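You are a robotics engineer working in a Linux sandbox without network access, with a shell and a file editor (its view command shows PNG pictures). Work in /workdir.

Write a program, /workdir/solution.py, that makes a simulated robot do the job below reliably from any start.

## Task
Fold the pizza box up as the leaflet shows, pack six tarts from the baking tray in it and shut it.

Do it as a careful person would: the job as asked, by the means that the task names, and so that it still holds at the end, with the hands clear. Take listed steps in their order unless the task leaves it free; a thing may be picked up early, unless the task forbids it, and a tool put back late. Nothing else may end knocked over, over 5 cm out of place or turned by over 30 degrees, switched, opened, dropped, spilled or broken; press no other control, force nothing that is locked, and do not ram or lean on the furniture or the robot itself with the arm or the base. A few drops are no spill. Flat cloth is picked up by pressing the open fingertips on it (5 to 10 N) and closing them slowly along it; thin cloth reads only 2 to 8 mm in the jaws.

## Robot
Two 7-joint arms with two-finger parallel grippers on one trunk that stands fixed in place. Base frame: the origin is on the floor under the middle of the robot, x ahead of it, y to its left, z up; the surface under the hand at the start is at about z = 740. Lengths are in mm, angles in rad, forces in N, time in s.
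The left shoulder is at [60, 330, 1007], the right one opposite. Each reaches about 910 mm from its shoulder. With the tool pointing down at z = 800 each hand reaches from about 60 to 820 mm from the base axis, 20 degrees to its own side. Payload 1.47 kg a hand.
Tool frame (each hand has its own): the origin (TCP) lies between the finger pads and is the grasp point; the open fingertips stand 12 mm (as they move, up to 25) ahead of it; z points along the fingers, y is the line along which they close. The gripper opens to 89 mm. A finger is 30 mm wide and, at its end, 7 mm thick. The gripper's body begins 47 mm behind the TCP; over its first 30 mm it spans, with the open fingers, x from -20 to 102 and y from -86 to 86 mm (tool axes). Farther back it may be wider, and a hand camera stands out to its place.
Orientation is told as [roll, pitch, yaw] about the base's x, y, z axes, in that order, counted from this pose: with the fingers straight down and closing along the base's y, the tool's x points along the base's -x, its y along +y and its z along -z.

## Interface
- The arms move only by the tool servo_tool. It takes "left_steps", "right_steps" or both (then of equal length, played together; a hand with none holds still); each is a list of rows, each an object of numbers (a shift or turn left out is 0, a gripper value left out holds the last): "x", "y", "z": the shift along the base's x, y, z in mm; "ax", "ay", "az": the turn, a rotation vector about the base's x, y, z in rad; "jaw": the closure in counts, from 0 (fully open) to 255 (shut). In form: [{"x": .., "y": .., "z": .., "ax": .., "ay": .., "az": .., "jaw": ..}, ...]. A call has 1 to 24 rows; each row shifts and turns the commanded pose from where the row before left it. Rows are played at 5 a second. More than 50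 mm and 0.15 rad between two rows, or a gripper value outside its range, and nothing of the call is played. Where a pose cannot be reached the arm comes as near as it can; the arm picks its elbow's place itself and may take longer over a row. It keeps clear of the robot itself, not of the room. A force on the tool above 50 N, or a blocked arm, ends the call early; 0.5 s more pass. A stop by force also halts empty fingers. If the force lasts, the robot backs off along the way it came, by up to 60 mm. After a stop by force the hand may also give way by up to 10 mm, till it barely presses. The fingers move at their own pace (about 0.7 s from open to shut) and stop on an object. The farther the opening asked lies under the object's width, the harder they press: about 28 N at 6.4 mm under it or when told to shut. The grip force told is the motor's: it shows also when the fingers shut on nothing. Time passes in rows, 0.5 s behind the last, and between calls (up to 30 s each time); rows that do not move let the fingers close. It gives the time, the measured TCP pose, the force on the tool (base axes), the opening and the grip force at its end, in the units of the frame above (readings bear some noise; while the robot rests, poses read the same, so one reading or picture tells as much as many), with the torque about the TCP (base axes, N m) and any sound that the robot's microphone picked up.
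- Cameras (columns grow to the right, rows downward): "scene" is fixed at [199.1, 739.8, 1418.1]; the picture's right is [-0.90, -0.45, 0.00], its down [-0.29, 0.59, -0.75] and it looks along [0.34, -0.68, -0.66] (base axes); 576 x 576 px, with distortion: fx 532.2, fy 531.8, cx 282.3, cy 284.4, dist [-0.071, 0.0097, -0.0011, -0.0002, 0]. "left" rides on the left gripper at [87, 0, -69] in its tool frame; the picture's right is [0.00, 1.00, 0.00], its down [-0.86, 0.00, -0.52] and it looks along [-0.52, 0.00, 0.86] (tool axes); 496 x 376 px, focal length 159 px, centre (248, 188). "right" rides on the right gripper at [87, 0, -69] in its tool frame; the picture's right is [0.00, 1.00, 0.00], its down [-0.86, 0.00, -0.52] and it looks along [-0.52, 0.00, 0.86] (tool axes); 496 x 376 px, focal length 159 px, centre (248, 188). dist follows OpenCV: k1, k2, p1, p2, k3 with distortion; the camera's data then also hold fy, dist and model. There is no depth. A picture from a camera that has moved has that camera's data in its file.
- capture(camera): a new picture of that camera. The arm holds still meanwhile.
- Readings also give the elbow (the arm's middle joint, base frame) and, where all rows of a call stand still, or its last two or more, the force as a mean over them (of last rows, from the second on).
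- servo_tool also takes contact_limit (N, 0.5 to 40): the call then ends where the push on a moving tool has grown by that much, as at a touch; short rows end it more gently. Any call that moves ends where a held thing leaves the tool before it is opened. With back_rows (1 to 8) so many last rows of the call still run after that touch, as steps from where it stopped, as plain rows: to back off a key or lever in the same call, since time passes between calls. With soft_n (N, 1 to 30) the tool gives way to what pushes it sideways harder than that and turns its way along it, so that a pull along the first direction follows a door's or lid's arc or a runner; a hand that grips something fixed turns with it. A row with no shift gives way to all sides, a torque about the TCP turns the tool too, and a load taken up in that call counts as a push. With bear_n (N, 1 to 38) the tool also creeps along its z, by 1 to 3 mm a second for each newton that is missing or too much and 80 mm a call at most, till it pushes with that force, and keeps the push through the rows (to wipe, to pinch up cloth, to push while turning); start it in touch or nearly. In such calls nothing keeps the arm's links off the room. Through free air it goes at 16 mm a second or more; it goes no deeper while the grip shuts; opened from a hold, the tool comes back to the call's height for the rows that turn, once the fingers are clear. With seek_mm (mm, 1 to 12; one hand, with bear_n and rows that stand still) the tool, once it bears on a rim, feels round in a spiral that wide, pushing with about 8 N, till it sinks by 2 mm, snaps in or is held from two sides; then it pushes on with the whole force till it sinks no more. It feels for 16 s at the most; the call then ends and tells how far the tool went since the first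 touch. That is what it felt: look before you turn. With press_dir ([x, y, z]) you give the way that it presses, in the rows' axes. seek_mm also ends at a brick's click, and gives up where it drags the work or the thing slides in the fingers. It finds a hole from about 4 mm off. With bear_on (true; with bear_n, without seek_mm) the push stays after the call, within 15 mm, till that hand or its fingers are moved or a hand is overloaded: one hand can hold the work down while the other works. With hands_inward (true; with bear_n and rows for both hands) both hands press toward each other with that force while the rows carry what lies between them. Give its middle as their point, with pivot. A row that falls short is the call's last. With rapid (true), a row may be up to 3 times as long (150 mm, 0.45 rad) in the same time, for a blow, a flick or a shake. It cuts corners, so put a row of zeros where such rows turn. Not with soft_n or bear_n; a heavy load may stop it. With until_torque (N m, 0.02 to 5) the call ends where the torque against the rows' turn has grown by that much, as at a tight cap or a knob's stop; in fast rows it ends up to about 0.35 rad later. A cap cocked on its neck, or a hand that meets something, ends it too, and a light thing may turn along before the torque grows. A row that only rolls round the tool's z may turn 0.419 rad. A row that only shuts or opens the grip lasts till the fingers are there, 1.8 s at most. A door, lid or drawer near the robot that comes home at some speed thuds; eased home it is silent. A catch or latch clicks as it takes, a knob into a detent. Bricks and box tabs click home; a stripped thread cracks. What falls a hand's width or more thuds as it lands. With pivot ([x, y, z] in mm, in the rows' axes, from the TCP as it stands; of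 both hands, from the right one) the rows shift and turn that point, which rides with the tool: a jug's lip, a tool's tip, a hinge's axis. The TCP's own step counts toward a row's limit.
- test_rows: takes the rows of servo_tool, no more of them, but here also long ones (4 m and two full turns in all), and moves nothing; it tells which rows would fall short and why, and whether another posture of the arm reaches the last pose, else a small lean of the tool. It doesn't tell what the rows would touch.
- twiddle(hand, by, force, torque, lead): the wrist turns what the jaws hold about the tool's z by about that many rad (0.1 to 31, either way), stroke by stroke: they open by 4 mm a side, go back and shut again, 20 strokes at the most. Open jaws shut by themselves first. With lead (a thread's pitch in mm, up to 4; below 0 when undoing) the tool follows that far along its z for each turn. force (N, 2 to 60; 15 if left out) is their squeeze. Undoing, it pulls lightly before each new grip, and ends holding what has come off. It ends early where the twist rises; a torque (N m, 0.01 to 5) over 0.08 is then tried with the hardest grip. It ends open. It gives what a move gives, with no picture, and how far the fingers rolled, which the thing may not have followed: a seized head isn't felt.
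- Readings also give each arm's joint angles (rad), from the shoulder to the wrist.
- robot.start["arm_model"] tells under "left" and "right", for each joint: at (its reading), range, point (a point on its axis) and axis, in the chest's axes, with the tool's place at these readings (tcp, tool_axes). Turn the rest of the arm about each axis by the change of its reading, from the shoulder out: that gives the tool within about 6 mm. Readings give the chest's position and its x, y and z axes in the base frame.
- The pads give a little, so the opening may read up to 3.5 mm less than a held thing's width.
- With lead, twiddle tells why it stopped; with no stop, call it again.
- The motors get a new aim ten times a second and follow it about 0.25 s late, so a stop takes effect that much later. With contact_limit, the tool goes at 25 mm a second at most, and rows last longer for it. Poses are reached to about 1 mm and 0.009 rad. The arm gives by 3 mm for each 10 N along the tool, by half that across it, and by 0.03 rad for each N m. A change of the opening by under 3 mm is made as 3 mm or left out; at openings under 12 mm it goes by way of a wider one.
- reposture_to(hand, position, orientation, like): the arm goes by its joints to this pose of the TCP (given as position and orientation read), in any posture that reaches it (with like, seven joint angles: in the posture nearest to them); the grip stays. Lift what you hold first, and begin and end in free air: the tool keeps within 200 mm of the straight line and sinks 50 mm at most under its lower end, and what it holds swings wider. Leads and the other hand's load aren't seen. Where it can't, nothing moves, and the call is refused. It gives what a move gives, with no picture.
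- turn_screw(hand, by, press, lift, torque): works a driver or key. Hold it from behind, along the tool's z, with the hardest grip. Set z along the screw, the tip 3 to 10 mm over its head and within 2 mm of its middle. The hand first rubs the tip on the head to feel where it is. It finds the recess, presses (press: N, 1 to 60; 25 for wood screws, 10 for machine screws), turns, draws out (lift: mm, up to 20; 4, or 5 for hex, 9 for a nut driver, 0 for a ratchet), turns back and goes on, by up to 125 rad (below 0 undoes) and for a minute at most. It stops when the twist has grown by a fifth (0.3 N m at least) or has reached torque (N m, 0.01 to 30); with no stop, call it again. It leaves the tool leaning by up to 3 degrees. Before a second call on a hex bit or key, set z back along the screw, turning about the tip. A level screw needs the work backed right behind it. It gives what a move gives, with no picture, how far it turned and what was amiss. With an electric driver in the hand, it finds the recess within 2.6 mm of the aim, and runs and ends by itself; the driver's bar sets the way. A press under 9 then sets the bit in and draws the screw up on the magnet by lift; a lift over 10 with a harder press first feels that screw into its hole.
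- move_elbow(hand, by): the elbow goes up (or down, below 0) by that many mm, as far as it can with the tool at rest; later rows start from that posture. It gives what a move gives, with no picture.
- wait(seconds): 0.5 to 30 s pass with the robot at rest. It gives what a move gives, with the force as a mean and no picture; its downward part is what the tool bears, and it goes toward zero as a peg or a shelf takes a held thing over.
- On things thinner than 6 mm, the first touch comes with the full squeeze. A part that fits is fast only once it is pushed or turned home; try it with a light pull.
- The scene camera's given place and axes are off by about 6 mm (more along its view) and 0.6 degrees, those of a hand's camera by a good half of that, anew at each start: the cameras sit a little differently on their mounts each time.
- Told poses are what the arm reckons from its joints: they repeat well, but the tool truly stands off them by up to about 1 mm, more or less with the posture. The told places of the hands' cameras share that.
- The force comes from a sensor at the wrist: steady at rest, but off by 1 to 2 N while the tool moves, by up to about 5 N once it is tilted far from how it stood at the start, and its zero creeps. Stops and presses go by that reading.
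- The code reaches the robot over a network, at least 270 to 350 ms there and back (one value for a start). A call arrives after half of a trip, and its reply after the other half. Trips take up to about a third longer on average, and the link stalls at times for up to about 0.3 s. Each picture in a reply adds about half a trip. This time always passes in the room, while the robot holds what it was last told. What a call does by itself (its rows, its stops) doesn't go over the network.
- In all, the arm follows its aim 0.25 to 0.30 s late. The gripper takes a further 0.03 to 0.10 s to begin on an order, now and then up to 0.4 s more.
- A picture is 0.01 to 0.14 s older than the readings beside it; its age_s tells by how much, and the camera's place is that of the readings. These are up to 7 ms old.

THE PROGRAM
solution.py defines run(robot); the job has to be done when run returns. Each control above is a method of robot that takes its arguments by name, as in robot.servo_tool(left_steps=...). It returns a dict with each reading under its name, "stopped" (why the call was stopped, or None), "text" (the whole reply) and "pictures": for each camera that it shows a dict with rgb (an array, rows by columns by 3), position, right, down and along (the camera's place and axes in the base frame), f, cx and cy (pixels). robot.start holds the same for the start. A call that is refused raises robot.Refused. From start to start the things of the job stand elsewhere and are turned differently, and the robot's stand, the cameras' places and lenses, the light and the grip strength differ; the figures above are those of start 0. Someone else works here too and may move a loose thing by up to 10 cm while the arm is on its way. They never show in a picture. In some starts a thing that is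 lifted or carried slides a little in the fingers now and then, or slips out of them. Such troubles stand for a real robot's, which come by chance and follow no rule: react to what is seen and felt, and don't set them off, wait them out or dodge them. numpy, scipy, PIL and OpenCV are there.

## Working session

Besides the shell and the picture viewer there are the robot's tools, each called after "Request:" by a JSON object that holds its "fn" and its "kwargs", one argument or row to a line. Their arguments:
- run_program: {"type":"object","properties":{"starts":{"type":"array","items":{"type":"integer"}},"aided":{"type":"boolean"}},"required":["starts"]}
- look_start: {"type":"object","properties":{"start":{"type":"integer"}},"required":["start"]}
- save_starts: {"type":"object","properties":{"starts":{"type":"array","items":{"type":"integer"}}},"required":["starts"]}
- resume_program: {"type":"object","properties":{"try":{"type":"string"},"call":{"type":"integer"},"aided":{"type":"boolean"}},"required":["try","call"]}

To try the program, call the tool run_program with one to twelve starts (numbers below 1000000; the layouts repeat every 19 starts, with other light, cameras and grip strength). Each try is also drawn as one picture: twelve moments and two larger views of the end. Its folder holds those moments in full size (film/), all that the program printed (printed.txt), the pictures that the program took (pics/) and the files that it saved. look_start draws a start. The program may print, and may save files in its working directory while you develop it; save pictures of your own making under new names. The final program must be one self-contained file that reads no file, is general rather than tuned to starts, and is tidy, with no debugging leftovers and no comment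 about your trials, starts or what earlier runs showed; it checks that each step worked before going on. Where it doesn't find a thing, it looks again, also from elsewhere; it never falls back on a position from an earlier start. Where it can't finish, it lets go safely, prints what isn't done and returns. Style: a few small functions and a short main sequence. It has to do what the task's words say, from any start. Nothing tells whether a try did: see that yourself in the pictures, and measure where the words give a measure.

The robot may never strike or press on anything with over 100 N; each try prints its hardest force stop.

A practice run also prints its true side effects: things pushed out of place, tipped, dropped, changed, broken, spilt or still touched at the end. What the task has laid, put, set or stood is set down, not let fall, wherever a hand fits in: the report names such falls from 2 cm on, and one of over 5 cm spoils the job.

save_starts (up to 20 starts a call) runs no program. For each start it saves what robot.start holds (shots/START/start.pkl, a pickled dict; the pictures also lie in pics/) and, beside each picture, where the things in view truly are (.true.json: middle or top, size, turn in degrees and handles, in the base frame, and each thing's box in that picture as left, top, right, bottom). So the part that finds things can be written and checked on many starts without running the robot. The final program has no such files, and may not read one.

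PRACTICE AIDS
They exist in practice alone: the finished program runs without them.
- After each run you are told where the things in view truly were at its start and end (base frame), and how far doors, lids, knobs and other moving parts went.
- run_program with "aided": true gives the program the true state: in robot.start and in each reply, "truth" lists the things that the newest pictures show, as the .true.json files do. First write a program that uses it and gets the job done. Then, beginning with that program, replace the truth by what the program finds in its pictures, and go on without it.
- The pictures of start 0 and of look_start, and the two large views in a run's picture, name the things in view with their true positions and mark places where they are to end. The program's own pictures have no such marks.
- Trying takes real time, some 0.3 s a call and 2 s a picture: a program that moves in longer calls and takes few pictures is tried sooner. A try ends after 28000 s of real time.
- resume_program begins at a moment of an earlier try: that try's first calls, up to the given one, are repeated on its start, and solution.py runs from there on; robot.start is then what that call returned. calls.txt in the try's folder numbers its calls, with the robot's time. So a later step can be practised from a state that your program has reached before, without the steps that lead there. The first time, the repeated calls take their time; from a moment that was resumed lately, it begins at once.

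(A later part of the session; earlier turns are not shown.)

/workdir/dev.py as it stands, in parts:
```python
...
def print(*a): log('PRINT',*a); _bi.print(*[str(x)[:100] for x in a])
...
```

View /workdir/m145.png

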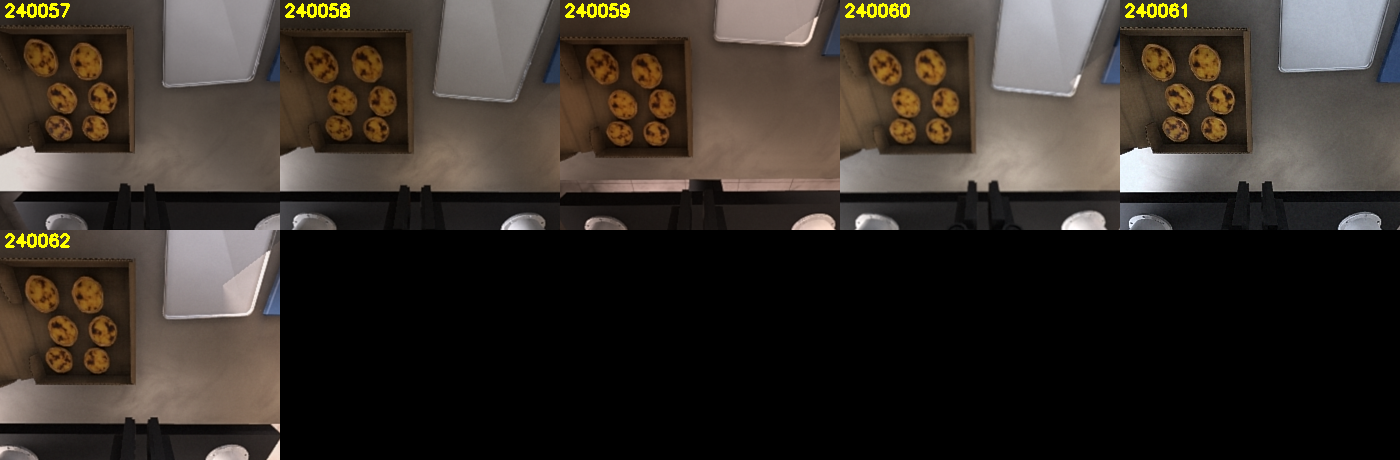

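```bash
cd /workdir && sed -n 1000,1512p solution.py; cat dev.py; cat mk
```

```text
def press_front_home(job):
    """Press on the wall's top, so that the tabs go into their slots."""
    arms = job.arms
    top = tip_at(job.box.at(0, 6 - HALF_V, RIM), job.box.facing(180), 0)
    arms.land("right", top, 5, 25)
    give = arms.give("right")
    arms.go("right", *[top.shifted(-give @ UP * push) for push in (10, 15, 20, 25, 30, 30)], count=3)
    arms.go("right", top.shifted(UP * 25), count=3)


def fold_front(job):
    """Fold the front wall up and over the ears, until both tabs have clicked."""
    arms = job.arms
    for _ in attempts("the front wall does not lock", 5):
        if arms.heard.count("click") >= 2:
            break
        hold_down(job, "left")
        arms.go("left", bracing(job, job.box.way(0, -5)))
        bent = job.box.fold("top") > 0
        (catch_front if bent else lift_front)(job)
        if bent or raise_front(job):
            arms.go("left", job.pressing)
            roll_front_over(job)
            press_front_home(job)
        stand_back(job, "right")
    job.box = job.box.folded({"front": 89.5, "top": 90.0, "inner": 90.0,
                              ("side", NEAR): 89.0, ("side", FAR): 89.0})
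    let_up(job)


# ------------------------------------------------------------------------- the lid, wings and flap

WALL_MIDDLE = -98.0      # the v of the double front wall's middle
RAISED = 22.0            # at this angle of the back wall, the hand has room under the lid


def with_front_at(box, x, y, yaw):
    return replace(box, x=x + WALL_MIDDLE * sin(yaw), y=y - WALL_MIDDLE * cos(yaw), yaw=yaw)


def grip_front(job):
    """Take the box by its front wall with the right hand."""
    arms = job.arms
    for _ in attempts("the front wall cannot be gripped", 4):
        if job.holder == "right":
            return
        box = job.measure("right")
        grip = Pose(box.at(0, WALL_MIDDLE, 14 + tip_length(9)), box.facing(180), 40.0)
        arms.settle("right", grip.shifted(UP * 50))
        if arms.go("right", grip, touch=6, step=10):
            arms.go("right", grip.opened(0), count=4)
        if 6 < arms.width("right") < 13:
            job.holder = "right"
        else:
            release_front(job)


def release_front(job):
    job.holder = None
    job.arms.go("right", job.arms.aim["right"].opened(40), count=3)
    job.arms.go("right", job.arms.aim["right"].shifted(UP * 70), step=25)


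def carrying(job, target):
    """The pose of the right hand that brings the box it holds to target."""
    grip, box = job.arms.aim["right"], job.box
    rotation = target.axes @ box.axes.T
    return Pose(target.at(0, 0) + rotation @ (grip.tcp - box.at(0, 0)), rotation @ grip.axes, 0.0)


def carry(job, x, y, yaw):
    grip_front(job)
    target = with_front_at(job.box, x, y, yaw)
    job.arms.go("right", carrying(job, target), step=15, count=int(abs(yaw - job.box.yaw) / 2) + 1)
    job.box = target


def tip_box(job, tilt):
    for angle in np.linspace(job.box.tilt, tilt, 6)[1:]:
        target = replace(job.box, tilt=angle)
        job.arms.go("right", carrying(job, target), count=2)
        job.box = target


def lid_place(job):
    return 535.0, max(160.0, tray_edge(job) + 75)


def pinching(box, name, u, v, slant, opening, back=0.0):
    """The left hand's jaws round a panel, tips at (u, v), pointing to the front but for slant."""
    axes = box.panel(name)[0] @ turn("z", slant) @ attitude(180, -90)
    return Pose(box.on(name, u, v) - axes[:, 2] * (tip_length(CARD) + back), axes, opening)


def pinch(job, grip):
    """Shut the left hand's jaws at this pose. True if they hold card."""
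    job.arms.go("left", grip.opened(0), count=5)
    return 1.5 < job.arms.width("left") < 6


def raise_lid(job):
    """Tip the box so that the flap comes off the table, pinch the flap and swing the back wall up."""
    arms = job.arms

    def at_flap(box, opening=0.0, back=0.0):
        return pinching(box, "flap", 0, FLAP_EDGE - 20, 0, opening, back)

    def swing(back, lid, tilt):
        target = replace(job.box, tilt=tilt).folded({"back": back, "lid": lid})
        arms.move({"left": [at_flap(target)], "right": [carrying(job, target)]}, count=4)
        job.box = target

    arms.go("left", tip_at(job.box.at(0, 200, 260), job.box.facing(180)))
    arms.go_home("left")
    carry(job, *lid_place(job), 25)
    for _ in attempts("the back wall does not stay raised", 4):
        box = job.measure("left", "back")
        if box.fold("back") > RAISED:
            return
        tip_box(job, 15)
        job.box = job.box.folded({"back": box.fold("back") - 3, "lid": -2.0})
        arms.go("left", Pose(box.at(0, 450, 220), box.facing(180, -45), 80), at_flap(job.box, 80, 60))
        arms.settle("left", at_flap(job.box, 80))
        if not pinch(job, at_flap(job.box)):
            arms.go("left", at_flap(job.box, 80), at_flap(job.box, 80, 60), count=4)
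            tip_box(job, 0)
            continue
        swing(5, 3, 10)
        swing(13, 5, 5)
        for back in (20, 35, 50, 65, 80, 90):
            swing(back, 8, 0)
        arms.wait(6)
        arms.go("left", *[at_flap(job.box.folded({"back": back, "lid": lid}))
                          for back, lid in ((80, 6), (70, 4), (60, 2), (48, 0))], count=2)
        job.box = job.box.folded({"back": 48.0, "lid": 0.0})
        arms.go("left", at_flap(job.box, 60), at_flap(job.box, 60, 60), count=4)
        job.box = job.box.folded({"back": 35.0, "lid": 4.0})


class Bend(NamedTuple):
    """How a wing or the flap is folded."""
    name: object
    grip: tuple          # u, v and slant of the pinch
    top: float           # bent to this angle for `dwell` seconds, it will rest at `rest`
    dwell: float
    rest: float
    yaws: tuple          # the box is turned meanwhile, which keeps the left arm within its reach


WINGS = (Bend(("wing", FAR), (118.4, 275, -70), 146, 5, 86, (46, 30)),
         Bend(("wing", NEAR), (-119.4, 290, 60), 146, 5, 86, (-10, -2)))
FLAP = Bend("flap", (0, FLAP_EDGE - 18, 0), 115, 0.5, 60, (25, 25))


def bend_panel(job, bend):
    """Pinch a panel, bend it over and let it go at the angle at which it will rest."""
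    arms, first, now = job.arms, job.box, job.box.fold(bend.name)
    x, y, _ = first.at(0, WALL_MIDDLE)

    def swing(start, end):
        angles = np.linspace(start, end, int(abs(end - start) / 6) + 2)
        yaws = first.yaw - bend.yaws[0] + np.interp(angles, (now, bend.top), bend.yaws)
        boxes = [with_front_at(first, x, y, yaw).folded({bend.name: angle}) for angle, yaw in zip(angles, yaws)]
        arms.move({"left": [pinching(box, bend.name, *bend.grip, 0) for box in boxes],
                   "right": [carrying(job, box) for box in boxes]})
        job.box = boxes[-1]

    def at(opening, back=0.0):
        return pinching(job.box, bend.name, *bend.grip, opening, back)

    arms.go("left", at(70, 35).shifted(UP * 90), step=30)
    arms.settle("left", at(70, 35), at(70), step=25)
    if pinch(job, at(70)):
        swing(now, bend.top)
        arms.wait(bend.dwell)
        swing(bend.top, bend.rest)
    arms.go("left", at(30), count=3)
    arms.go("left", at(30, 100), step=25)


def fold_panel(job, bend):
    for _ in attempts("a wing or the flap does not stay folded", 4):
        if job.box.fold(bend.name) > bend.rest - 12:
            return
        if job.box.fold("back") < RAISED:
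            raise_lid(job)
        job.arms.go_home("left")
        carry(job, *lid_place(job), bend.yaws[0])
        if job.measure("left", "back", bend.name).fold("back") > RAISED:
            bend_panel(job, bend)
            job.measure("left", "back", bend.name)


def press_wing(job, name, top):
    """Roll a standing wing over by its free edge. The lid sinks to the table, which then backs it."""
    arms, flat = job.arms, job.box.folded({"back": 0.0, "lid": 0.0})

    def on_edge(angle, push):
        edge = flat.folded({name: angle}).on(name, name[1] * WING_EDGE, 245) + UP * CARD / 2 * abs(cos(angle))
        return tip_at(edge - arms.give("left") @ UP * push, flat.facing(180))

    above = on_edge(88, 0).shifted(UP * (150 if job.box.fold("back") > 8 else 50))
    arms.settle("left", above.shifted(UP * 50), above)
    arms.go("left", on_edge(88, 0), step=12)
    arms.go("left", *[on_edge(angle, 8) for angle in np.linspace(88, top, 10)], count=2)
    arms.wait(5)
    arms.go("left", *[on_edge(angle, push) for angle, push in ((135, 6), (120, 4), (105, 3), (92, 2))], count=2)
    arms.go("left", above, step=15)
    job.box = flat


def square_wing(job, name):
    """A pinched wing springs back to just short of square, where it would land on the side wall."""
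    for attempt in attempts("a wing does not stand square"):
        press_wing(job, name, 156 + 3 * attempt)
        if job.measure("left", "back", name).fold(name) > 84:
            return


def fold_wings(job):
    for wing in WINGS:
        fold_panel(job, wing)
    job.arms.go_home("left")
    carry(job, *lid_place(job), 15)
    job.measure("left", "back")
    for wing in WINGS:
        square_wing(job, wing.name)


def fold_flap(job):
    fold_panel(job, FLAP)


def set_by_tray(job):
    carry(job, 440, tray_edge(job) + 40, 0)
    release_front(job)


# ------------------------------------------------------------------------------------------- tarts

SLOTS = [(56, 50), (-56, 50), (0, 30), (56, -25), (-56, -25), (0, -45)]
AROUND, LETTING_GO = 70.0, 60.0      # the jaws' openings at a tart
HOLDING = (47.5, 46.0, 44.5)         # and those that hold it, the gentlest first
CARRIED = 55.0                       # a tart lifted so high clears the walls


def tart_axes(*places):
    """Fingers down, leaning away from the robot as far as it takes to reach all these places."""
    for lean in (0, 8, 16, 24, 32):
        axes = attitude(180, 0, -lean)
        wrists = [at_tart(place, axes, 75, AROUND).tcp - WRIST * axes[:, 2] for place in places]
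        if all(np.linalg.norm(wrist - SHOULDER["right"]) < REACH for wrist in wrists):
            break
    return axes


def at_tart(place, axes, height, opening):
    """The pose that has a tart between the jaws, when it is so high above this place on the tray."""
    tips = 8 + FINGER * abs(axes[2, 0])
    centre = np.r_[place[:2], TABLE + 18 + height]
    return Pose(centre + axes[:, 2] * ((18 - tips) / -axes[2, 2] - tip_length(TART)), axes, opening)


def finger_room(box, tart, others, twist):
    """How clear the open fingers stay of the other tarts and the walls, with the hand turned so."""
    corners = [tart + turn("z", twist) @ [x, y, 0] for x in (-FINGER, 0, FINGER) for y in (-39, 39)]
    gaps = [np.linalg.norm((corner - other)[:2]) - TART / 2 - 4 for corner in corners for other in others]
    walls = [abs(np.abs((corner - box.at(0, 0)) @ box.axes)[:2].max() - HALF_U) - 18 for corner in corners]
    return min(gaps + walls)


def choose_tart(box, tarts, packed):
    """The tart that is easiest to take, and the turn of the hand for it."""
    def ease(choice):
        tart, twist = choice
        others = [other for other in tarts + packed if other is not tart]
        return min(finger_room(box, tart, others, twist), 5) - abs(twist) / 30 - tart[0] / 1000

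    return max(((tart, twist) for tart in tarts for twist in range(-75, 76, 15)), key=ease)


def tart_squeezes(arms):
    """Several readings of the grip force, which flickers on soft pastry; 0 if the opening fits no tart."""
    for _ in range(4):
        yield arms.squeeze("right") if 38 < arms.width("right") < 54 else 0.0
        arms.wait(0.5)


def holds_tart(arms):
    return any(squeeze > 0.45 for squeeze in tart_squeezes(arms))


def grip_tart(job, around):
    """Shut the jaws no farther than it takes to feel the tart well. True if it is felt."""
    for opening in HOLDING:
        job.source = around.opened(opening)
        job.arms.go("right", job.source, count=6)
        if np.mean(list(tart_squeezes(job.arms))) > 0.95:
            return True
        job.arms.go("right", around, count=3)
    return False


def take_tart(job, tart, axes):
    """Follow a tart down by eye, take it gently and lift it. True if it has come along."""
    arms = job.arms
    for height in (75, 28):
        arms.go("right", *[at_tart(tart, axes, height, AROUND)] * 2, step=30)
        seen = [found for found in find_tarts(job.view("right"), tart, 60) if near(found, [tart], 22)]
        if not seen:
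            return False
        tart = seen[0]
    around = at_tart(tart, axes, 0, AROUND)
    if not (arms.go("right", around.shifted(UP * 25), around, step=4, touch=2.5) and grip_tart(job, around)):
        return False
    arms.go("right", job.source.shifted(UP * CARRIED), step=15)
    if not holds_tart(arms):
        print("A tart has slipped out of the jaws; looking for it.")
        return False
    return True


def set_tart(job, slots, axes):
    """Set the tart down in the first of these slots that is clear."""
    arms = job.arms
    for slot in slots:
        goal = at_tart(job.box.at(*slot), axes, 0, job.source.opening)
        arms.go("right", goal.shifted(UP * CARRIED), goal.shifted(UP * 28), step=25)
        arms.go("right", goal.shifted(UP * -3), step=5, touch=3)
        if arms.pose("right").tcp[2] < goal.tcp[2] + 11 or not holds_tart(arms):
            arms.go("right", arms.aim["right"].opened(LETTING_GO), count=3)
            return
        arms.go("right", goal.shifted(UP * CARRIED), step=15)
    raise Trouble("there is no room for a tart")


def check_box(job):
    """Look into the box. Returns its free slots, the tarts in it and those of them that lie astray."""
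    box = job.measure("right")
    packed = [tart for tart in find_tarts(job.view("right"), box.at(0, 0), 130) if box.holds(tart)]
    free = [slot for slot in SLOTS if not near(box.at(*slot), packed, 16)]
    return free, packed, [tart for tart in packed if not near(tart, [box.at(*slot) for slot in SLOTS], 16)]


def behind_lid(box):
    """Where the left hand waits."""
    return Pose(box.at(-30, 360, 290), box.facing(180, -35), SLACK)


def pack_tarts(job):
    arms = job.arms
    arms.go("left", behind_lid(job.box))
    for _ in attempts("not all six tarts are packed", 18):
        pose = arms.aim["right"]
        arms.go("right", pose.shifted(UP * max(0, TABLE + 110 - pose.tcp[2])), step=25)
        free, packed, astray = check_box(job)
        if not free:
            return
        tarts = astray or survey(job, len(free))
        if tarts:
            tart, twist = choose_tart(job.box, tarts, packed)
            axes = tart_axes(tart, job.box.at(*free[0]))
            if take_tart(job, tart, turn("z", twist) @ axes):
                set_tart(job, free, axes)


# ---------------------------------------------------------------------------------------- shutting

# From open to shut; in the last state but one the flap lies on the front wall.
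LID_STATES = [{"back": back, "lid": lid, "flap": 86 if lid > 90 else 54} for back, lid in (
    (31, 0), (38, 6), (45, 14), (50, 24), (55, 33), (60, 42), (63, 50), (66, 56), (69, 60), (75, 61),
    (81, 65), (85, 71), (88, 78), (89, 86), (87, 93))]
# The angles of the back wall and the lid, where the finger pushes, and how the hand leans.
LID_STAGES = [(42, 6, 170, 55), (55, 9, 165, 48), (70, 13, 155, 40), (85, 18, 145, 32), (90, 28, 130, 26),
              (90, 36, 120, 22), (90, 42, 110, 20), (90, 48, 100, 20), (90, 54, 90, 20), (90, 60, 82, 20)]


def pushing_lid(box, back, lid, reach, lean, opening=0.0):
    """The left hand's front finger on the lid's outside, `reach` from the lid's crease."""
    box = box.folded({"back": back, "lid": lid})
    axes, inward = box.facing(180, -lean), box.panel("lid")[0][:, 2]
    corners = [(0, 0, 0), (0, 7, 0), (0, 13, -5)] + [(0, -7, 0)] * (opening == 0)
    proud = max(inward @ axes @ corner for corner in corners)
    return tip_at(box.on("lid", 0, LID_CREASE + reach, -CARD / 2 - proud), axes, opening, opening / 2)


def swing_lid(job):
    """Push the lid over from wherever it stands, until its flap hangs above the front wall."""
    arms, box = job.arms, job.box
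    back, lid = box.fold("back"), box.fold("lid")
    stages = [stage for stage in LID_STAGES if stage[0] + stage[1] > back + lid + 5] or LID_STAGES[-1:]
    (_, _, reach, lean), behind = stages[0], -box.panel("lid")[0][:, 2]
    arms.go("left", behind_lid(box).opened(0),
            pushing_lid(box, back, lid, reach + 15, lean).shifted(behind * 40),
            pushing_lid(box, back, lid, reach + 2, lean).shifted(behind * 12))
    if not arms.go("left", *[pushing_lid(box, *stage) for stage in stages], count=3, touch=20):
        raise Trouble("the lid catches on something")
    arms.go("left", *[pushing_lid(box, 90, 60, 80, 20, opening) for opening in range(15, 86, 7)])
    arms.go("left", pushing_lid(box, 90, 65, 79, 20, 85), count=3)


def tuck_flap(job):
    """Push the flap in with a finger of the right hand while the left one lowers the lid."""
    arms, box = job.arms, job.box

    def tucking(v, height):
        return tip_at(box.at(0, v, height), box.facing(180, 45), 60, 30)

    arms.move({"right": [tucking(-135, 88)], "left": [pushing_lid(box, 90, 75, 79, 20, 85)]}, count=5)
    arms.go("right", *[tucking(v, height) for v, height in (
        (-108, 83), (-101, 79), (-94, 77), (-88, 75), (-82, 75), (-77, 75))], count=3)
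    for lid, v, height in ((78, -79, 67), (81, -81, 60), (84, -83, 57)):
        arms.move({"right": [tucking(v, height)], "left": [pushing_lid(box, 90, lid, 78, 20, 85)]}, count=3)
    arms.go("right", tucking(-100, 58), tucking(-130, 75), count=3)


def lift_flap(job):
    """Get under a flap that lies on the front wall, and raise it above the wall."""
    job.arms.go("right", *[tip_at(job.box.at(0, v, height), job.box.facing(180, 45), 0) for v, height in (
        (-170, 90), (-145, 18), (-112, 18), (-110, 53), (-110, 53), (-150, 53))], count=4)


def press_lid(job):
    """Press the lid home and take both hands away."""
    arms, box = job.arms, job.box
    arms.go("left", *[pushing_lid(box, 90, lid, 77, 16, 85) for lid in (86, 89, 91, 93)], count=3)
    arms.wait(3)
    leave = pushing_lid(box, 90, 90, 70, 16, 85)
    arms.go("left", leave.shifted(UP * 10), leave.shifted(UP * 100), count=3)
    arms.move({"left": [behind_lid(box)], "right": [arms.aim["right"].shifted(box.way(0, -70, 75))]})


def shut_lid(job):
    """Shut the lid with the left hand, while the right one steadies the box by its front wall."""
    arms = job.arms
    for _ in attempts("the lid does not stay shut", 4):
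        box = job.measure("right", states=LID_STATES)
        down = box.fold("back") + box.fold("lid") > 168
        if down and box.fold("flap") > 75:
            return
        if down:
            swing_lid(job)
            lift_flap(job)
        else:
            arms.land("right", tip_at(box.at(0, -94, RIM + 5), box.facing(180, 45), 0), 12, 40)
            swing_lid(job)
            rest = arms.pose("right").opened(0)
            arms.go("right", rest.shifted(box.way(0, -3, 3)), rest.shifted(box.way(0, -45, 15)), count=3)
        tuck_flap(job)
        press_lid(job)


# ----------------------------------------------------------------------------------------- the job

def put_back(job):
    """Set the tart in the right hand down where it was taken."""
    arms, source = job.arms, job.source
    here = arms.pose("right").opened(source.opening)
    high = source.shifted(UP * CARRIED)
    arms.go("right", here._replace(tcp=np.r_[here.tcp[:2], high.tcp[2]]), high, step=20)
    arms.go("right", source, step=5, touch=3)
    arms.go("right", arms.aim["right"].opened(LETTING_GO), count=3)


def let_go(job):
    """Free both hands from whatever they were doing, the one that holds the box last."""
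    arms = job.arms
    for hand in sorted(HANDS, key=lambda hand: hand == job.holder):
        with suppress(Trouble, job.robot.Refused):
            if hand == "right" and job.box and job.box.tilt:
                tip_box(job, 0)
            if hand == "right" and job.source and holds_tart(arms):
                put_back(job)
        with suppress(Trouble, job.robot.Refused):
            pose = arms.pose(hand).shifted(UP * 2)
            if 1.5 < pose.opening < 15 and arms.squeeze(hand) > 10:
                pose = pose.opened(30)
            back = pose.shifted(-90 * pose.axes[:, 2])
            arms.go(hand, pose, count=4)
            arms.go(hand, back, back.shifted(UP * max(0, TABLE + 250 - back.tcp[2])), step=25)
    for hand in reversed(HANDS):
        arms.go_home(hand)
    job.holder = None
    job.box = job.box and replace(job.box, tilt=0.0)


def persist(job, step):
    """Do a step, and begin it anew with free hands where it fails. True once it has worked."""
    for _ in range(6):
        try:
            step(job)
            return True
        except (Trouble, job.robot.Refused) as trouble:
            print("Letting go:", trouble)
            let_go(job)
    return False


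STEPS = (("bring the blank into reach", bring_blank), ("fold the sides up", fold_sides),
         ("fold the ears in", fold_ears), ("fold and lock the front wall", fold_front),
         ("raise the back wall", raise_lid), ("fold the wings", fold_wings), ("fold the flap", fold_flap),
         ("set the box by the tray", set_by_tray), ("pack the tarts", pack_tarts), ("shut the lid", shut_lid))


def run(robot):
    job = Job(robot)
    for number, (_, step) in enumerate(STEPS):
        if not persist(job, step):
            print("Not done:", ", ".join(name for name, _ in STEPS[number:]))
            return
    print("The box is folded, packed with six tarts and shut.")

# ======================================================================= development harness
import pickle as _pk, glob as _glob, builtins as _bi, traceback as _tb, time as _time
np.set_printoptions(precision=1,suppress=True,linewidth=200)
_LOG=open('log.txt','w')
def log(*a): _bi.print(*a,file=_LOG); _LOG.flush()
def print(*a): log('PRINT',*a); _bi.print(*[str(x)[:100] for x in a])
_SHORT={'left side':'LS','right side':'RS','left front ear':'LF','right front ear':'RF','left back ear':'LB','right back ear':'RB','front wall':'FW','wall top':'WT','inner wall':'IW','back wall':'BW','lid':'LID','left lid wing':'LW','right lid wing':'RW','lid flap':'FL','':'box'}
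def tru(r): return {_SHORT.get(t['name'][10:],t['name'][10:]):t for t in r.get('truth',[]) if 'pizza' in t['name']}
class Rec:
    def __init__(s,robot,n=0): s.robot=robot; s.start=robot.start; s.n=n; s.Refused=robot.Refused; s.seen={}; s.truth=robot.start; s.pics=0
    def angs(s,r):
        T=tru(r); o=''
        new={k:round(t['now']) for k,t in T.items() if 'now' in t}
        for t in r.get('truth',[]):
            if t['name']=='tart':
                c=np.array(t['centre']); K=s.__dict__.setdefault('tarts',[])
                if not any(np.linalg.norm(c-k)<3 and abs(t['tilt']-tl)<8 for k,tl in K): K.append((c,t['tilt'])); o+=' T(%d,%d,%d%s)'%(*c,' t%d'%t['tilt'] if t['tilt']>4 else '')
        if 'box' in T: new['box']='%d,%d,%d,y%d,t%d'%(*T['box']['centre'],T['box']['yaw'],T['box']['tilt'])
        o+=' '+' '.join('%s=%s'%(k,v) for k,v in sorted(new.items()) if (v!=s.seen.get(k,0) if k=='box' else abs(v-s.seen.get(k,0))>=2))
        for k,v in new.items():
            if k=='box' or abs(v-s.seen.get(k,0))>=2: s.seen[k]=v
        return o
    def __getattr__(s,name):
        def f(**kw):
            r=getattr(s.robot,name)(**kw); s.n+=1
            if 'truth' in r: s.truth=r
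            o='%d %s'%(s.n,name.replace('servo_tool','').replace('capture','cap '+kw.get('camera','')))
            for h in HANDS:
                if h+'_steps' in kw and name=='servo_tool' or kw.get('hand')==h:
                    o+=' %s %d,%d,%d F%s w%.1f'%(h[0].upper(),*r[h+'_position'],','.join('%.0f'%(x+0) if abs(x)>=.5 else '0' for x in r[h+'_wrist_force']),r[h+'_width'])
                    if 40<r[h+'_width']<54: o+=' g%.1f'%r[h+'_gripper_force']
                    if SHOWQ: o+=' q '+' '.join('%.1f'%q for q in r[h+'_joint angles'])
            if name=='capture': _pk.dump((r['pictures'][kw['camera']],r.get('truth')),open('cap%03d.pkl'%s.n,'wb')) if KEEP else 0
            log(o,(r.get('stopped') or '').replace('stopped in ','STOP ').replace(' hand','').replace('the ','')[:48],r.get('heard') or '',s.angs(r))
            return r
        return f
SHOWQ=False; KEEP=True
RESUME=None; STOP=None
def _state(job): return dict(cameras={h:(c.mount,c.card) for h,c in job.cameras.items()},box=job.box and (job.box.x,job.box.y,job.box.yaw,job.box.tilt,job.box.folds),aim={h:tuple(p) for h,p in job.arms.aim.items()},now={k:v for k,v in job.arms.now.items() if k!='pictures'},model=job.arms.model,rest={k:(tuple(v) if isinstance(v,Pose) else v) for k,v in job.__dict__.items() if k not in('robot','arms','cameras','box')})
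def _bs(b): return '%.1f,%.1f,y%.1f '%(b.x,b.y,b.yaw)
_measure=Job.measure
def _m(job,hand,*cr,**kw):
    _pk.dump((_state(job),hand,cr),open('meas%03d.pkl'%job.robot.n,'wb'))
    b=_measure(job,hand,*cr,**kw); T=tru(job.robot.truth); e=''
    if 'box' in T: e='err %.1f %.1f %.1f'%(b.x-T['box']['centre'][0],b.y-T['box']['centre'][1],b.yaw-T['box']['yaw'])
    log('   MEAS',hand,_bs(b),e,' '.join('%s=%.0f'%(c,b.fold(c)) for c in cr),'q%.2f'%_Q[-1]); return b
Job.measure=_m
_fit=fit; _Q=[0]
def fit(*a,**k):
    r=_fit(*a,**k); _Q.append(r[1])
    if k.get('cameras'): log('   CAL',_bs(r[0]),'q%.2f'%r[1],[c.mount for c in k['cameras']])
    return r
def run(robot):
    first=0
    if RESUME:
        st=_pk.load(open(_glob.glob('/workdir/runs/%s/step%d.pkl'%RESUME)[0],'rb')); first=RESUME[1]
        rec=Rec(robot,st['n']); job=Job.__new__(Job); job.robot=rec; job.__dict__.update({k:(Pose(*v) if isinstance(v,tuple) else v) for k,v in st['rest'].items()})
        job.arms=Arms.__new__(Arms); job.arms.__dict__.update(robot=rec,now=st['now'],model=st['model'],aim={h:Pose(*p) for h,p in st['aim'].items()},heard='')
        job.cameras={h:Camera(*c) for h,c in st['cameras'].items()}; job.box=Box(*st['box'])
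    else: rec=Rec(robot); job=Job(rec)
    try:
        for i,(what,step) in list(enumerate(STEPS))[first:STOP]:
            _pk.dump(dict(_state(job),n=rec.n),open('step%d.pkl'%i,'wb')); log('=== STEP',i,what,'call',rec.n)
            if not persist(job,step): raise Trouble('gave up')
        _pk.dump(dict(_state(job),n=rec.n),open("step%d.pkl"%(i+1),"wb")); log("=== DONE",rec.n,rec.seen)
    except Exception as e:
        log('=== FAIL',''.join(_tb.format_exc().splitlines(True)[-7:])); 
        for c in ('left','right','scene'): rec.capture(camera=c)
#!/bin/bash
# mk [python lines appended]
cd /workdir; cat src/*.py dev.py > solution.py; for l in "$@"; do echo "$l" >> solution.py; done; python3 -c "import ast;ast.parse(open('solution.py').read())"
```

```bash
cd /workdir && ./mk "KEEP=False" "STOP=2" && tail -3 solution.py
```

```text
        for c in ('left','right','scene'): rec.capture(camera=c)
KEEP=False
STOP=2
```

Request:
{"fn": "run_program", "kwargs": {
  "starts": [240054,240057],
  "aided": true
}}

```text
start 240054: the program ran to its end; ended at 231 s after 97 calls; force stops 0; side effects: pizza box is still touched; picture: runs/146_start240054/film.png
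truly, at the start (base frame, mm): pizza box middle [637.0, 188.0, 741.0], turned -27.0 degrees; tart middle [541.0, -202.0, 754.0], turned 144.0 degrees; pizza box inside top [638.0, 190.0, 743.0], turned -27.0 degrees; tart middle [624.0, -206.0, 754.0], turned -102.0 degrees; tart middle [708.0, -210.0, 754.0], turned 12.0 degrees; tart middle [545.0, -119.0, 754.0], turned 87.0 degrees; tart middle [628.0, -123.0, 754.0], turned -159.0 degrees; tart middle [712.0, -127.0, 754.0], turned -45.0 degrees; pizza box left front ear middle [474.0, 129.0, 741.0], turned to -0.0 degrees (shut 90.0, open 0.0); pizza box inner wall middle [557.0, 32.0, 741.0], turned to 0.0 degrees (shut 90.0, open 0.0); pizza box wall top middle [569.0, 54.0, 741.0], turned to 0.0 degrees (shut 90.0, open 0.0); pizza box front wall middle [581.0, 77.0, 741.0], turned to -0.0 degrees (shut 90.0, open 0.0); pizza box left side middle [531.0, 242.0, 741.0], turned to 0.0 degrees (shut 90.0, open 0.0); baking tray middle [626.0, -164.0, 744.0], turned 87.0 degrees; rinse arm middle [655.0, -360.0, 762.0], turned 0.0 degrees; pizza box right front ear middle [685.0, 21.0, 741.0], turned to -0.0 degrees (shut 90.0, open 0.0)
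truly, at the end (base frame, mm): pizza box middle [495.0, 178.0, 741.0], turned -18.0 degrees; tart middle [541.0, -202.0, 754.0], turned 144.0 degrees; pizza box inside top [496.0, 180.0, 743.0], turned -18.0 degrees; tart middle [624.0, -206.0, 754.0], turned -102.0 degrees; tart middle [708.0, -210.0, 754.0], turned 12.0 degrees; tart middle [712.0, -127.0, 754.0], turned -45.0 degrees; pizza box front wall middle [456.0, 60.0, 742.0], turned to 0.1 degrees (shut 90.0, open 0.0); pizza box right side middle [585.0, 148.0, 764.0], turned to 94.9 degrees (shut 90.0, open 0.0); pizza box wall top middle [448.0, 36.0, 742.0], turned to 0.0 degrees (shut 90.0, open 0.0); pizza box right front ear middle [565.0, 29.0, 766.0], turned to -41.1 degrees (shut 90.0, open 0.0); pizza box left side middle [405.0, 208.0, 764.0], turned to 92.4 degrees (shut 90.0, open 0.0); pizza box inner wall middle [440.0, 11.0, 742.0], turned to 0.0 degrees (shut 90.0, open 0.0); pizza box left front ear middle [351.0, 97.0, 765.0], turned to -32.8 degrees (shut 90.0, open 0.0); pizza box back wall middle [534.0, 296.0, 742.0], turned to 0.1 degrees (shut 90.0, open 0.0); pizza box right back ear middle [638.0, 254.0, 765.0], turned to -41.1 degrees (shut 90.0, open 0.0); pizza box left back ear middle [429.0, 326.0, 764.0], turned to -32.8 degrees (shut 90.0, open 0.0)
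truly, parts that move: pizza box left front ear turns from 90 (shut) to 0 (open) degrees: -0 at the start, -60 to 0.1 on the way, -32.8 at the end; pizza box inner wall turns from 90 (shut) to 0 (open) degrees: 0 at the start, 0 to 0 on the way, 0 at the end; pizza box wall top turns from 90 (shut) to 0 (open) degrees: 0 at the start, 0 to 0 on the way, 0 at the end; pizza box front wall turns from 90 (shut) to 0 (open) degrees: -0 at the start, -0 to 0.1 on the way, 0.1 at the end; pizza box left side turns from 90 (shut) to 0 (open) degrees: 0 at the start, -0.1 to 154.9 on the way, 92.4 at the end; pizza box right front ear turns from 90 (shut) to 0 (open) degrees: -0 at the start, -73 to -0 on the way, -41.1 at the end; pizza box left lid wing turns from 90 (shut) to 0 (open) degrees: 0 at the start, 0 to 0 on the way, 0 at the end; pizza box left back ear turns from 90 (shut) to 0 (open) degrees: 0 at the start, -59.9 to 0.3 on the way, -32.8 at the end

start 240057: the program ran to its end; ended at 222 s after 90 calls; force stops 0; side effects: pizza box is still touched; picture: runs/146_start240057/film.png
truly, at the start (base frame, mm): pizza box middle [595.0, 336.0, 741.0], turned -16.0 degrees; tart middle [670.0, 33.0, 754.0], turned -38.0 degrees; pizza box inside top [596.0, 338.0, 743.0], turned -16.0 degrees; tart middle [591.0, -56.0, 754.0], turned -95.0 degrees; tart middle [586.0, 27.0, 754.0], turned -152.0 degrees; tart middle [507.0, -61.0, 754.0], turned 151.0 degrees; tart middle [675.0, -50.0, 754.0], turned 19.0 degrees; tart middle [502.0, 22.0, 754.0], turned 94.0 degrees; pizza box left front ear middle [445.0, 248.0, 741.0], turned to -0.0 degrees (shut 90.0, open 0.0); rinse arm middle [605.0, -210.0, 762.0], turned 0.0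 degrees; baking tray middle [589.0, -14.0, 744.0], turned 94.0 degrees; pizza box left side middle [481.0, 370.0, 741.0], turned to 0.0 degrees (shut 90.0, open 0.0); pizza box front wall middle [560.0, 217.0, 741.0], turned to -0.0 degrees (shut 90.0, open 0.0); pizza box wall top middle [553.0, 192.0, 741.0], turned to 0.0 degrees (shut 90.0, open 0.0); pizza box inner wall middle [545.0, 168.0, 741.0], turned to 0.0 degrees (shut 90.0, open 0.0); wash arm middle [605.0, -285.0, 764.0], turned 0.0 degrees
truly, at the end (base frame, mm): pizza box middle [463.0, 332.0, 741.0], turned -17.0 degrees; pizza box inside top [463.0, 334.0, 743.0], turned -17.0 degrees; pizza box front wall middle [426.0, 214.0, 742.0], turned to 0.0 degrees (shut 90.0, open 0.0); pizza box right side middle [553.0, 305.0, 764.0], turned to 95.0 degrees (shut 90.0, open 0.0); pizza box wall top middle [419.0, 189.0, 742.0], turned to -0.0 degrees (shut 90.0, open 0.0); pizza box right front ear middle [536.0, 185.0, 766.0], turned to -41.2 degrees (shut 90.0, open 0.0); pizza box left side middle [372.0, 360.0, 764.0], turned to 94.0 degrees (shut 90.0, open 0.0); pizza box inner wall middle [411.0, 165.0, 742.0], turned to -0.0 degrees (shut 90.0, open 0.0); pizza box left front ear middle [320.0, 250.0, 765.0], turned to -38.1 degrees (shut 90.0, open 0.0); pizza box back wall middle [499.0, 451.0, 742.0], turned to 0.1 degrees (shut 90.0, open 0.0); pizza box right back ear middle [604.0, 412.0, 765.0], turned to -41.2 degrees (shut 90.0, open 0.0); pizza box left back ear middle [392.0, 478.0, 765.0], turned to -38.1 degrees (shut 90.0, open 0.0); pizza box lid middle [534.0, 565.0, 742.0], turned to -0.1 degrees (shut 90.0, open 0.0); pizza box right lid wing middle [640.0, 536.0, 742.0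], turned to 0.0 degrees (shut 90.0, open 0.0); pizza box left lid wing middle [431.0, 600.0, 742.0], turned to 0.0 degrees (shut 90.0, open 0.0); pizza box lid flap middle [568.0, 674.0, 742.0], turned to 0.0 degrees (shut 90.0, open 0.0)
truly, parts that move: pizza box left front ear turns from 90 (shut) to 0 (open) degrees: -0 at the start, -68 to -0 on the way, -38.1 at the end; pizza box left side turns from 90 (shut) to 0 (open) degrees: 0 at the start, 0 to 157.4 on the way, 94 at the end; pizza box front wall turns from 90 (shut) to 0 (open) degrees: -0 at the start, -0 to -0 on the way, 0 at the end; pizza box wall top turns from 90 (shut) to 0 (open) degrees: 0 at the start, 0 to 0 on the way, -0 at the end; pizza box inner wall turns from 90 (shut) to 0 (open) degrees: 0 at the start, 0 to 0 on the way, -0 at the end; pizza box left back ear turns from 90 (shut) to 0 (open) degrees: 0 at the start, -67.9 to 0.3 on the way, -38.1 at the end; pizza box left lid wing turns from 90 (shut) to 0 (open) degrees: 0 at the start, 0 to 0.1 on the way, 0 at the end; pizza box back wall turns from 90 (shut) to 0 (open) degrees: -0 at the start, -0 to 0.2 on the way, 0.1 at the end
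```

```bash
cd /workdir && sed -n 52,75p runs/144_start240054/calls.txt; cat > solution.py <<'E'
def run(robot):
    s=robot.start
    print(s.get('stopped'))
    for k in s:
        if k.startswith(('left_','right_')): print(k,s[k])
    robot.capture(camera='scene'); robot.capture(camera='left'); robot.capture(camera='right')
E
grep -n -A32 "STEP 1" runs/146_start240057/log.txt | cut -c1-150; grep -A62 "STEP 1" runs/146_start240057/log.txt | tail -30 | cut -c1-150
```

```text
52 113.2 s servo_tool
53 117.1 s servo_tool
54 117.4 s capture
55 122.0 s servo_tool
56 123.8 s servo_tool
57 129.1 s servo_tool
58 130.4 s servo_tool
59 131.7 s servo_tool
60 133.3 s servo_tool
61 133.7 s capture
62 135.5 s servo_tool
63 135.8 s capture
64 140.3 s servo_tool
65 143.7 s servo_tool
66 145.5 s servo_tool
67 147.2 s servo_tool
68 150.0 s servo_tool
69 151.7 s servo_tool
70 154.8 s servo_tool
71 158.2 s reposture_to
72 162.2 s reposture_to
73 164.4 s servo_tool
74 167.7 s servo_tool
75 168.1 s capture
53:=== STEP 1 fold the sides up call 44
54-45  L 505,539,895 F0,0,0 w7.6    
55-46  R 392,239,890 F0,0,0 w9.2    
56-47 cap right    
57-   MEAS right 463.5,332.6,y-17.1  err 1.5 -0.4 -0.1  q0.91
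58-48  R 461,279,851 F-1,0,1 w0.0    
59-49  R 462,277,776 F0,0,0 w0.0    
60-50  R 461,277,769 F0,2,24 w0.0    
61-51  R 461,277,769 F1,0,26 w0.0    
62-52  R 461,277,769 F0,1,25 w0.0    
63-53  L 462,469,891 F0,0,0 w7.6    
64-54 cap left    
65-   MEAS left 463.5,332.5,y-17.2  err 1.5 -0.5 -0.2  q0.79
66-55  L 463,468,891 F0,0,0 w7.6    
67-56 cap left    
68-   MEAS left 463.8,332.6,y-17.1  err 1.8 -0.4 -0.1 ('side', -1)=1 q0.78
69-57  L 306,380,772 F0,0,0 w7.6    
70-58  L 308,381,765 F-2,-0,7 w7.6    
71-59  L 313,379,765 F-14,6,12 w7.6 R 461,278,769 F8,-3,25 w0.0    
72-60  L 330,373,801 F-18,5,15 w7.6 R 461,278,769 F10,-5,26 w0.0    LS=53
73-61  L 306,381,768 F0,0,0 w7.6 R 461,277,769 F0,2,24 w0.0    LS=23 box=463,333,741,y-17,t0
74-62  L 321,429,768 F0,0,0 w7.6 R 461,278,769 F8,-5,27 w0.0    box=462,333,741,y-17,t0
75-63  L 386,408,794 F-6,2,0 w7.6    LS=122
76-64  L 397,405,783 F-15,0,18 w8.8    LB=-39 LF=-39 LS=150
77-65  L 398,405,782 F-8,0,7 w7.6    LB=-55 LF=-55 LS=153 box=463,333,741,y-17,t0
78-66  L 398,405,781 F-8,0,8 w8.0    
79-67  L 399,405,780 F-8,1,8 w7.6    LB=-65 LF=-66 LS=157
80-68 wait    LB=-68 LF=-68 box=462,333,741,y-17,t0
81-69  L 351,420,854 F0,0,0 w7.6    LB=-38 LF=-38 LS=94
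82-70  R 461,278,769 F0,2,24 w0.0    
83-71  L 464,469,888 F0,0,0 w7.6    
84-72 cap left    
85-   MEAS left 463.6,332.8,y-17.5  err 1.6 -0.2 -0.5 ('side', -1)=91 q0.77
65  L 398,405,782 F-8,0,7 w7.6    LB=-55 LF=-55 LS=153 box=463,333,741,y-17,t0
66  L 398,405,781 F-8,0,8 w8.0    
67  L 399,405,780 F-8,1,8 w7.6    LB=-65 LF=-66 LS=157
68 wait    LB=-68 LF=-68 box=462,333,741,y-17,t0
69  L 351,420,854 F0,0,0 w7.6    LB=-38 LF=-38 LS=94
70  R 461,278,769 F0,2,24 w0.0    
71  L 464,469,888 F0,0,0 w7.6    
72 cap left    
   MEAS left 463.6,332.8,y-17.5  err 1.6 -0.2 -0.5 ('side', -1)=91 q0.77
73  L 508,455,888 F0,0,0 w7.6    
74 cap left    
   MEAS left 463.5,332.7,y-17.4  err 1.5 -0.3 -0.4 ('side', 1)=-1 q0.75
75  L 619,283,768 F0,0,0 w7.6    
76  L 619,284,765 F0,0,4 w7.6    
77  L 611,285,765 F6,-2,10 w7.6 R 461,278,769 F-7,6,24 w0.0    
78  L 596,290,800 F15,-4,9 w7.6 R 461,277,769 F-10,7,25 w0.0    RS=50
79  L 620,282,769 F1,0,0 w7.6 R 461,277,769 F0,1,25 w0.0    RS=22
80  L 633,330,769 F0,0,0 w7.6 R 462,277,769 F-9,5,25 w0.0    
81  L 568,350,795 F5,-2,2 w8.0    RS=121
82  L 560,353,788 F6,-2,12 w8.0    RB=-13 RF=-13 RS=141 box=463,332,741,y-17,t0
83  L 558,353,786 F7,-3,15 w8.0    RB=-23 RF=-23 RS=145
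84  L 557,354,785 F8,-3,15 w8.0    RB=-33 RF=-33 RS=148
85  L 555,355,781 F7,-3,13 w8.0    RB=-58 RF=-58 RS=155
86 wait    RB=-73 RF=-73 RS=159
87  L 604,339,854 F0,0,0 w7.6    RB=-41 RF=-41 RS=95
88  R 462,277,769 F-0,-1,26 w0.0    
89  L 508,454,891 F0,0,0 w7.6    
90 cap left    
   MEAS left 464.9,331.7,y-16.9  err 1.9 -0.3 0.1 ('side', 1)=90 q0.75
=== DONE 90 {'box': '463,332,741,y-17,t0', 'LS': 94, 'LB': -38, 'LF': -38, 'RS': 95, 'RB': -41, 'RF': -41}
```

Request:
{"fn": "resume_program", "kwargs": {
  "try": "145_start240057",
  "call": 77,
  "aided": true
}}

```text
start 240057: the program ran to its end; ended at 185 s after 3 calls; force stops 0; side effects: pizza box is still touched; pizza box right side is still touched; picture: runs/147_start240057/film.png
truly, at the start (base frame, mm): pizza box middle [595.0, 336.0, 741.0], turned -16.0 degrees; tart middle [670.0, 33.0, 754.0], turned -38.0 degrees; pizza box inside top [596.0, 338.0, 743.0], turned -16.0 degrees; tart middle [591.0, -56.0, 754.0], turned -95.0 degrees; tart middle [586.0, 27.0, 754.0], turned -152.0 degrees; tart middle [507.0, -61.0, 754.0], turned 151.0 degrees; tart middle [675.0, -50.0, 754.0], turned 19.0 degrees; tart middle [502.0, 22.0, 754.0], turned 94.0 degrees; pizza box left front ear middle [445.0, 248.0, 741.0], turned to -0.0 degrees (shut 90.0, open 0.0); rinse arm middle [605.0, -210.0, 762.0], turned 0.0 degrees; baking tray middle [589.0, -14.0, 744.0], turned 94.0 degrees; pizza box left side middle [481.0, 370.0, 741.0], turned to 0.0 degrees (shut 90.0, open 0.0); pizza box front wall middle [560.0, 217.0, 741.0], turned to -0.0 degrees (shut 90.0, open 0.0); pizza box wall top middle [553.0, 192.0, 741.0], turned to 0.0 degrees (shut 90.0, open 0.0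); pizza box inner wall middle [545.0, 168.0, 741.0], turned to 0.0 degrees (shut 90.0, open 0.0); wash arm middle [605.0, -285.0, 764.0], turned 0.0 degrees
truly, at the end (base frame, mm): pizza box middle [461.0, 333.0, 741.0], turned -17.0 degrees; pizza box inside top [462.0, 334.0, 743.0], turned -17.0 degrees; tart middle [586.0, 27.0, 754.0], turned -152.0 degrees; tart middle [507.0, -61.0, 754.0], turned 151.0 degrees; tart middle [502.0, 22.0, 754.0], turned 94.0 degrees; pizza box right side middle [575.0, 298.0, 742.0], turned to 0.1 degrees (shut 90.0, open 0.0); pizza box front wall middle [425.0, 214.0, 742.0], turned to 0.1 degrees (shut 90.0, open 0.0); pizza box wall top middle [417.0, 189.0, 742.0], turned to 0.0 degrees (shut 90.0, open 0.0); pizza box left side middle [370.0, 361.0, 764.0], turned to 93.4 degrees (shut 90.0, open 0.0); pizza box inner wall middle [410.0, 165.0, 742.0], turned to 0.0 degrees (shut 90.0, open 0.0); pizza box right front ear middle [538.0, 176.0, 742.0], turned to 0.0 degrees (shut 90.0, open 0.0); pizza box right back ear middle [611.0, 416.0, 742.0], turned to 0.1 degrees (shut 90.0, open 0.0); pizza box left front ear middle [319.0, 250.0, 765.0], turned to -36.0 degrees (shut 90.0, open 0.0); pizza box back wall middle [498.0, 451.0, 742.0], turned to 0.1 degrees (shut 90.0, open 0.0); pizza box left back ear middle [391.0, 479.0, 765.0], turned to -36.0 degrees (shut 90.0, open 0.0); pizza box right lid wing middle [639.0, 536.0, 742.0], turned to 0.0 degrees (shut 90.0, open 0.0)
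truly, parts that move: pizza box left front ear turns from 90 (shut) to 0 (open) degrees: -0 at the start, -64.7 to 0.1 on the way, -36 at the end; pizza box left side turns from 90 (shut) to 0 (open) degrees: 0 at the start, 0 to 156.3 on the way, 93.4 at the end; pizza box front wall turns from 90 (shut) to 0 (open) degrees: -0 at the start, -0 to 0.1 on the way, 0.1 at the end; pizza box wall top turns from 90 (shut) to 0 (open) degrees: 0 at the start, 0 to 0 on the way, 0 at the end; pizza box inner wall turns from 90 (shut) to 0 (open) degrees: 0 at the start, 0 to 0 on the way, 0 at the end; pizza box left back ear turns from 90 (shut) to 0 (open) degrees: 0 at the start, -64.7 to 0.2 on the way, -36 at the end; pizza box left lid wing turns from 90 (shut) to 0 (open) degrees: 0 at the start, 0 to 0 on the way, 0 at the end; pizza box back wall turns from 90 (shut) to 0 (open) degrees: -0 at the start, -0 to 0.1 on the way, 0.1 at the end
None
left_position [610.5, 287.3, 765.0]
left_orientation [0.0, 0.016, 2.843]
left_wrist_force [7.1, -3.6, 10.0]
left_wrist_torque [0.0, 0.0, 0.03]
left_width 7.6
left_gripper_force 0.1
left_joint angles [0.778, 0.742, -0.785, 1.873, 0.717, 0.819, -0.686]
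left_elbow [247.0, 197.8, 1197.9]
right_position [461.2, 276.5, 769.7]
right_orientation [-0.002, 0.819, -1.855]
right_wrist_force [-7.3, 6.1, 24.4]
right_wrist_torque [0.28, 0.2, 0.05]
right_width 0.0
right_gripper_force 21.4
right_joint angles [0.515, 1.0, 0.609, 1.691, 0.365, -0.204, -0.991]
right_elbow [280.2, -171.0, 1128.8]
```

Request:
{"fn": "resume_program", "kwargs": {
  "try": "145_start240057",
  "call": 78,
  "aided": true
}}

```text
start 240057: the program ran to its end; ended at 188 s after 3 calls; force stops 1, the hardest at 50 N; side effects: pizza box is still touched; picture: runs/148_start240057/film.png
truly, at the start (base frame, mm): pizza box middle [595.0, 336.0, 741.0], turned -16.0 degrees; tart middle [670.0, 33.0, 754.0], turned -38.0 degrees; pizza box inside top [596.0, 338.0, 743.0], turned -16.0 degrees; tart middle [591.0, -56.0, 754.0], turned -95.0 degrees; tart middle [586.0, 27.0, 754.0], turned -152.0 degrees; tart middle [507.0, -61.0, 754.0], turned 151.0 degrees; tart middle [675.0, -50.0, 754.0], turned 19.0 degrees; tart middle [502.0, 22.0, 754.0], turned 94.0 degrees; pizza box left front ear middle [445.0, 248.0, 741.0], turned to -0.0 degrees (shut 90.0, open 0.0); rinse arm middle [605.0, -210.0, 762.0], turned 0.0 degrees; baking tray middle [589.0, -14.0, 744.0], turned 94.0 degrees; pizza box left side middle [481.0, 370.0, 741.0], turned to 0.0 degrees (shut 90.0, open 0.0); pizza box front wall middle [560.0, 217.0, 741.0], turned to -0.0 degrees (shut 90.0, open 0.0); pizza box wall top middle [553.0, 192.0, 741.0], turned to 0.0 degrees (shut 90.0, open 0.0); pizza box inner wall middle [545.0, 168.0, 741.0], turned to 0.0 degrees (shut 90.0, open 0.0); wash arm middle [605.0, -285.0, 764.0], turned 0.0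 degrees
truly, at the end (base frame, mm): pizza box middle [457.0, 333.0, 741.0], turned -16.0 degrees; pizza box inside top [457.0, 335.0, 743.0], turned -16.0 degrees; tart middle [586.0, 27.0, 754.0], turned -152.0 degrees; tart middle [507.0, -61.0, 754.0], turned 151.0 degrees; tart middle [502.0, 22.0, 754.0], turned 94.0 degrees; pizza box right side middle [572.0, 301.0, 742.0], turned to 0.4 degrees (shut 90.0, open 0.0); pizza box front wall middle [423.0, 214.0, 742.0], turned to 0.3 degrees (shut 90.0, open 0.0); pizza box wall top middle [416.0, 189.0, 742.0], turned to 0.0 degrees (shut 90.0, open 0.0); pizza box left side middle [365.0, 359.0, 764.0], turned to 93.3 degrees (shut 90.0, open 0.0); pizza box inner wall middle [410.0, 164.0, 742.0], turned to 0.0 degrees (shut 90.0, open 0.0); pizza box right front ear middle [537.0, 179.0, 742.0], turned to 0.0 degrees (shut 90.0, open 0.0); pizza box right back ear middle [605.0, 420.0, 742.0], turned to 0.1 degrees (shut 90.0, open 0.0); pizza box left front ear middle [316.0, 247.0, 765.0], turned to -36.0 degrees (shut 90.0, open 0.0); pizza box back wall middle [491.0, 453.0, 742.0], turned to 0.1 degrees (shut 90.0, open 0.0); pizza box left back ear middle [383.0, 477.0, 765.0], turned to -36.0 degrees (shut 90.0, open 0.0); pizza box right lid wing middle [629.0, 541.0, 742.0], turned to 0.0 degrees (shut 90.0, open 0.0)
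truly, parts that move: pizza box left front ear turns from 90 (shut) to 0 (open) degrees: -0 at the start, -36 to -0 on the way, -36 at the end; pizza box left side turns from 90 (shut) to 0 (open) degrees: 0 at the start, 0 to 93.4 on the way, 93.3 at the end; pizza box front wall turns from 90 (shut) to 0 (open) degrees: -0 at the start, -0 to 0.3 on the way, 0.3 at the end; pizza box wall top turns from 90 (shut) to 0 (open) degrees: 0 at the start, 0 to 0 on the way, 0 at the end; pizza box inner wall turns from 90 (shut) to 0 (open) degrees: 0 at the start, 0 to 0 on the way, 0 at the end; pizza box right side turns from 90 (shut) to 0 (open) degrees: 0.2 at the start, 0.2 to 0.4 on the way, 0.4 at the end; pizza box right front ear turns from 90 (shut) to 0 (open) degrees: 0 at the start, 0 to 0 on the way, 0 at the end; pizza box right back ear turns from 90 (shut) to 0 (open) degrees: 0.1 at the start, 0.1 to 0.1 on the way, 0.1 at the end
stopped in row 10 (right hand): the force on the tool passed its limit at 50 N (the readings are from after the stop); the commanded pose is now the measured one
left_position [607.3, 288.6, 777.6]
left_orientation [-0.004, 0.026, 2.843]
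left_wrist_force [-0.5, -0.5, 1.1]
left_wrist_torque [0.06, -0.07, 0.0]
left_width 7.6
left_gripper_force 0.1
left_joint angles [0.796, 0.698, -0.801, 1.902, 0.695, 0.812, -0.677]
left_elbow [238.0, 201.8, 1207.9]
right_position [460.7, 276.0, 770.3]
right_orientation [-0.013, 0.817, -1.857]
right_wrist_force [0.1, -0.2, 1.6]
right_wrist_torque [-0.1, 0.11, 0.06]
right_width 0.0
right_gripper_force 19.5
right_joint angles [0.504, 0.997, 0.618, 1.696, 0.356, -0.194, -0.988]
right_elbow [281.2, -173.0, 1129.8]
```

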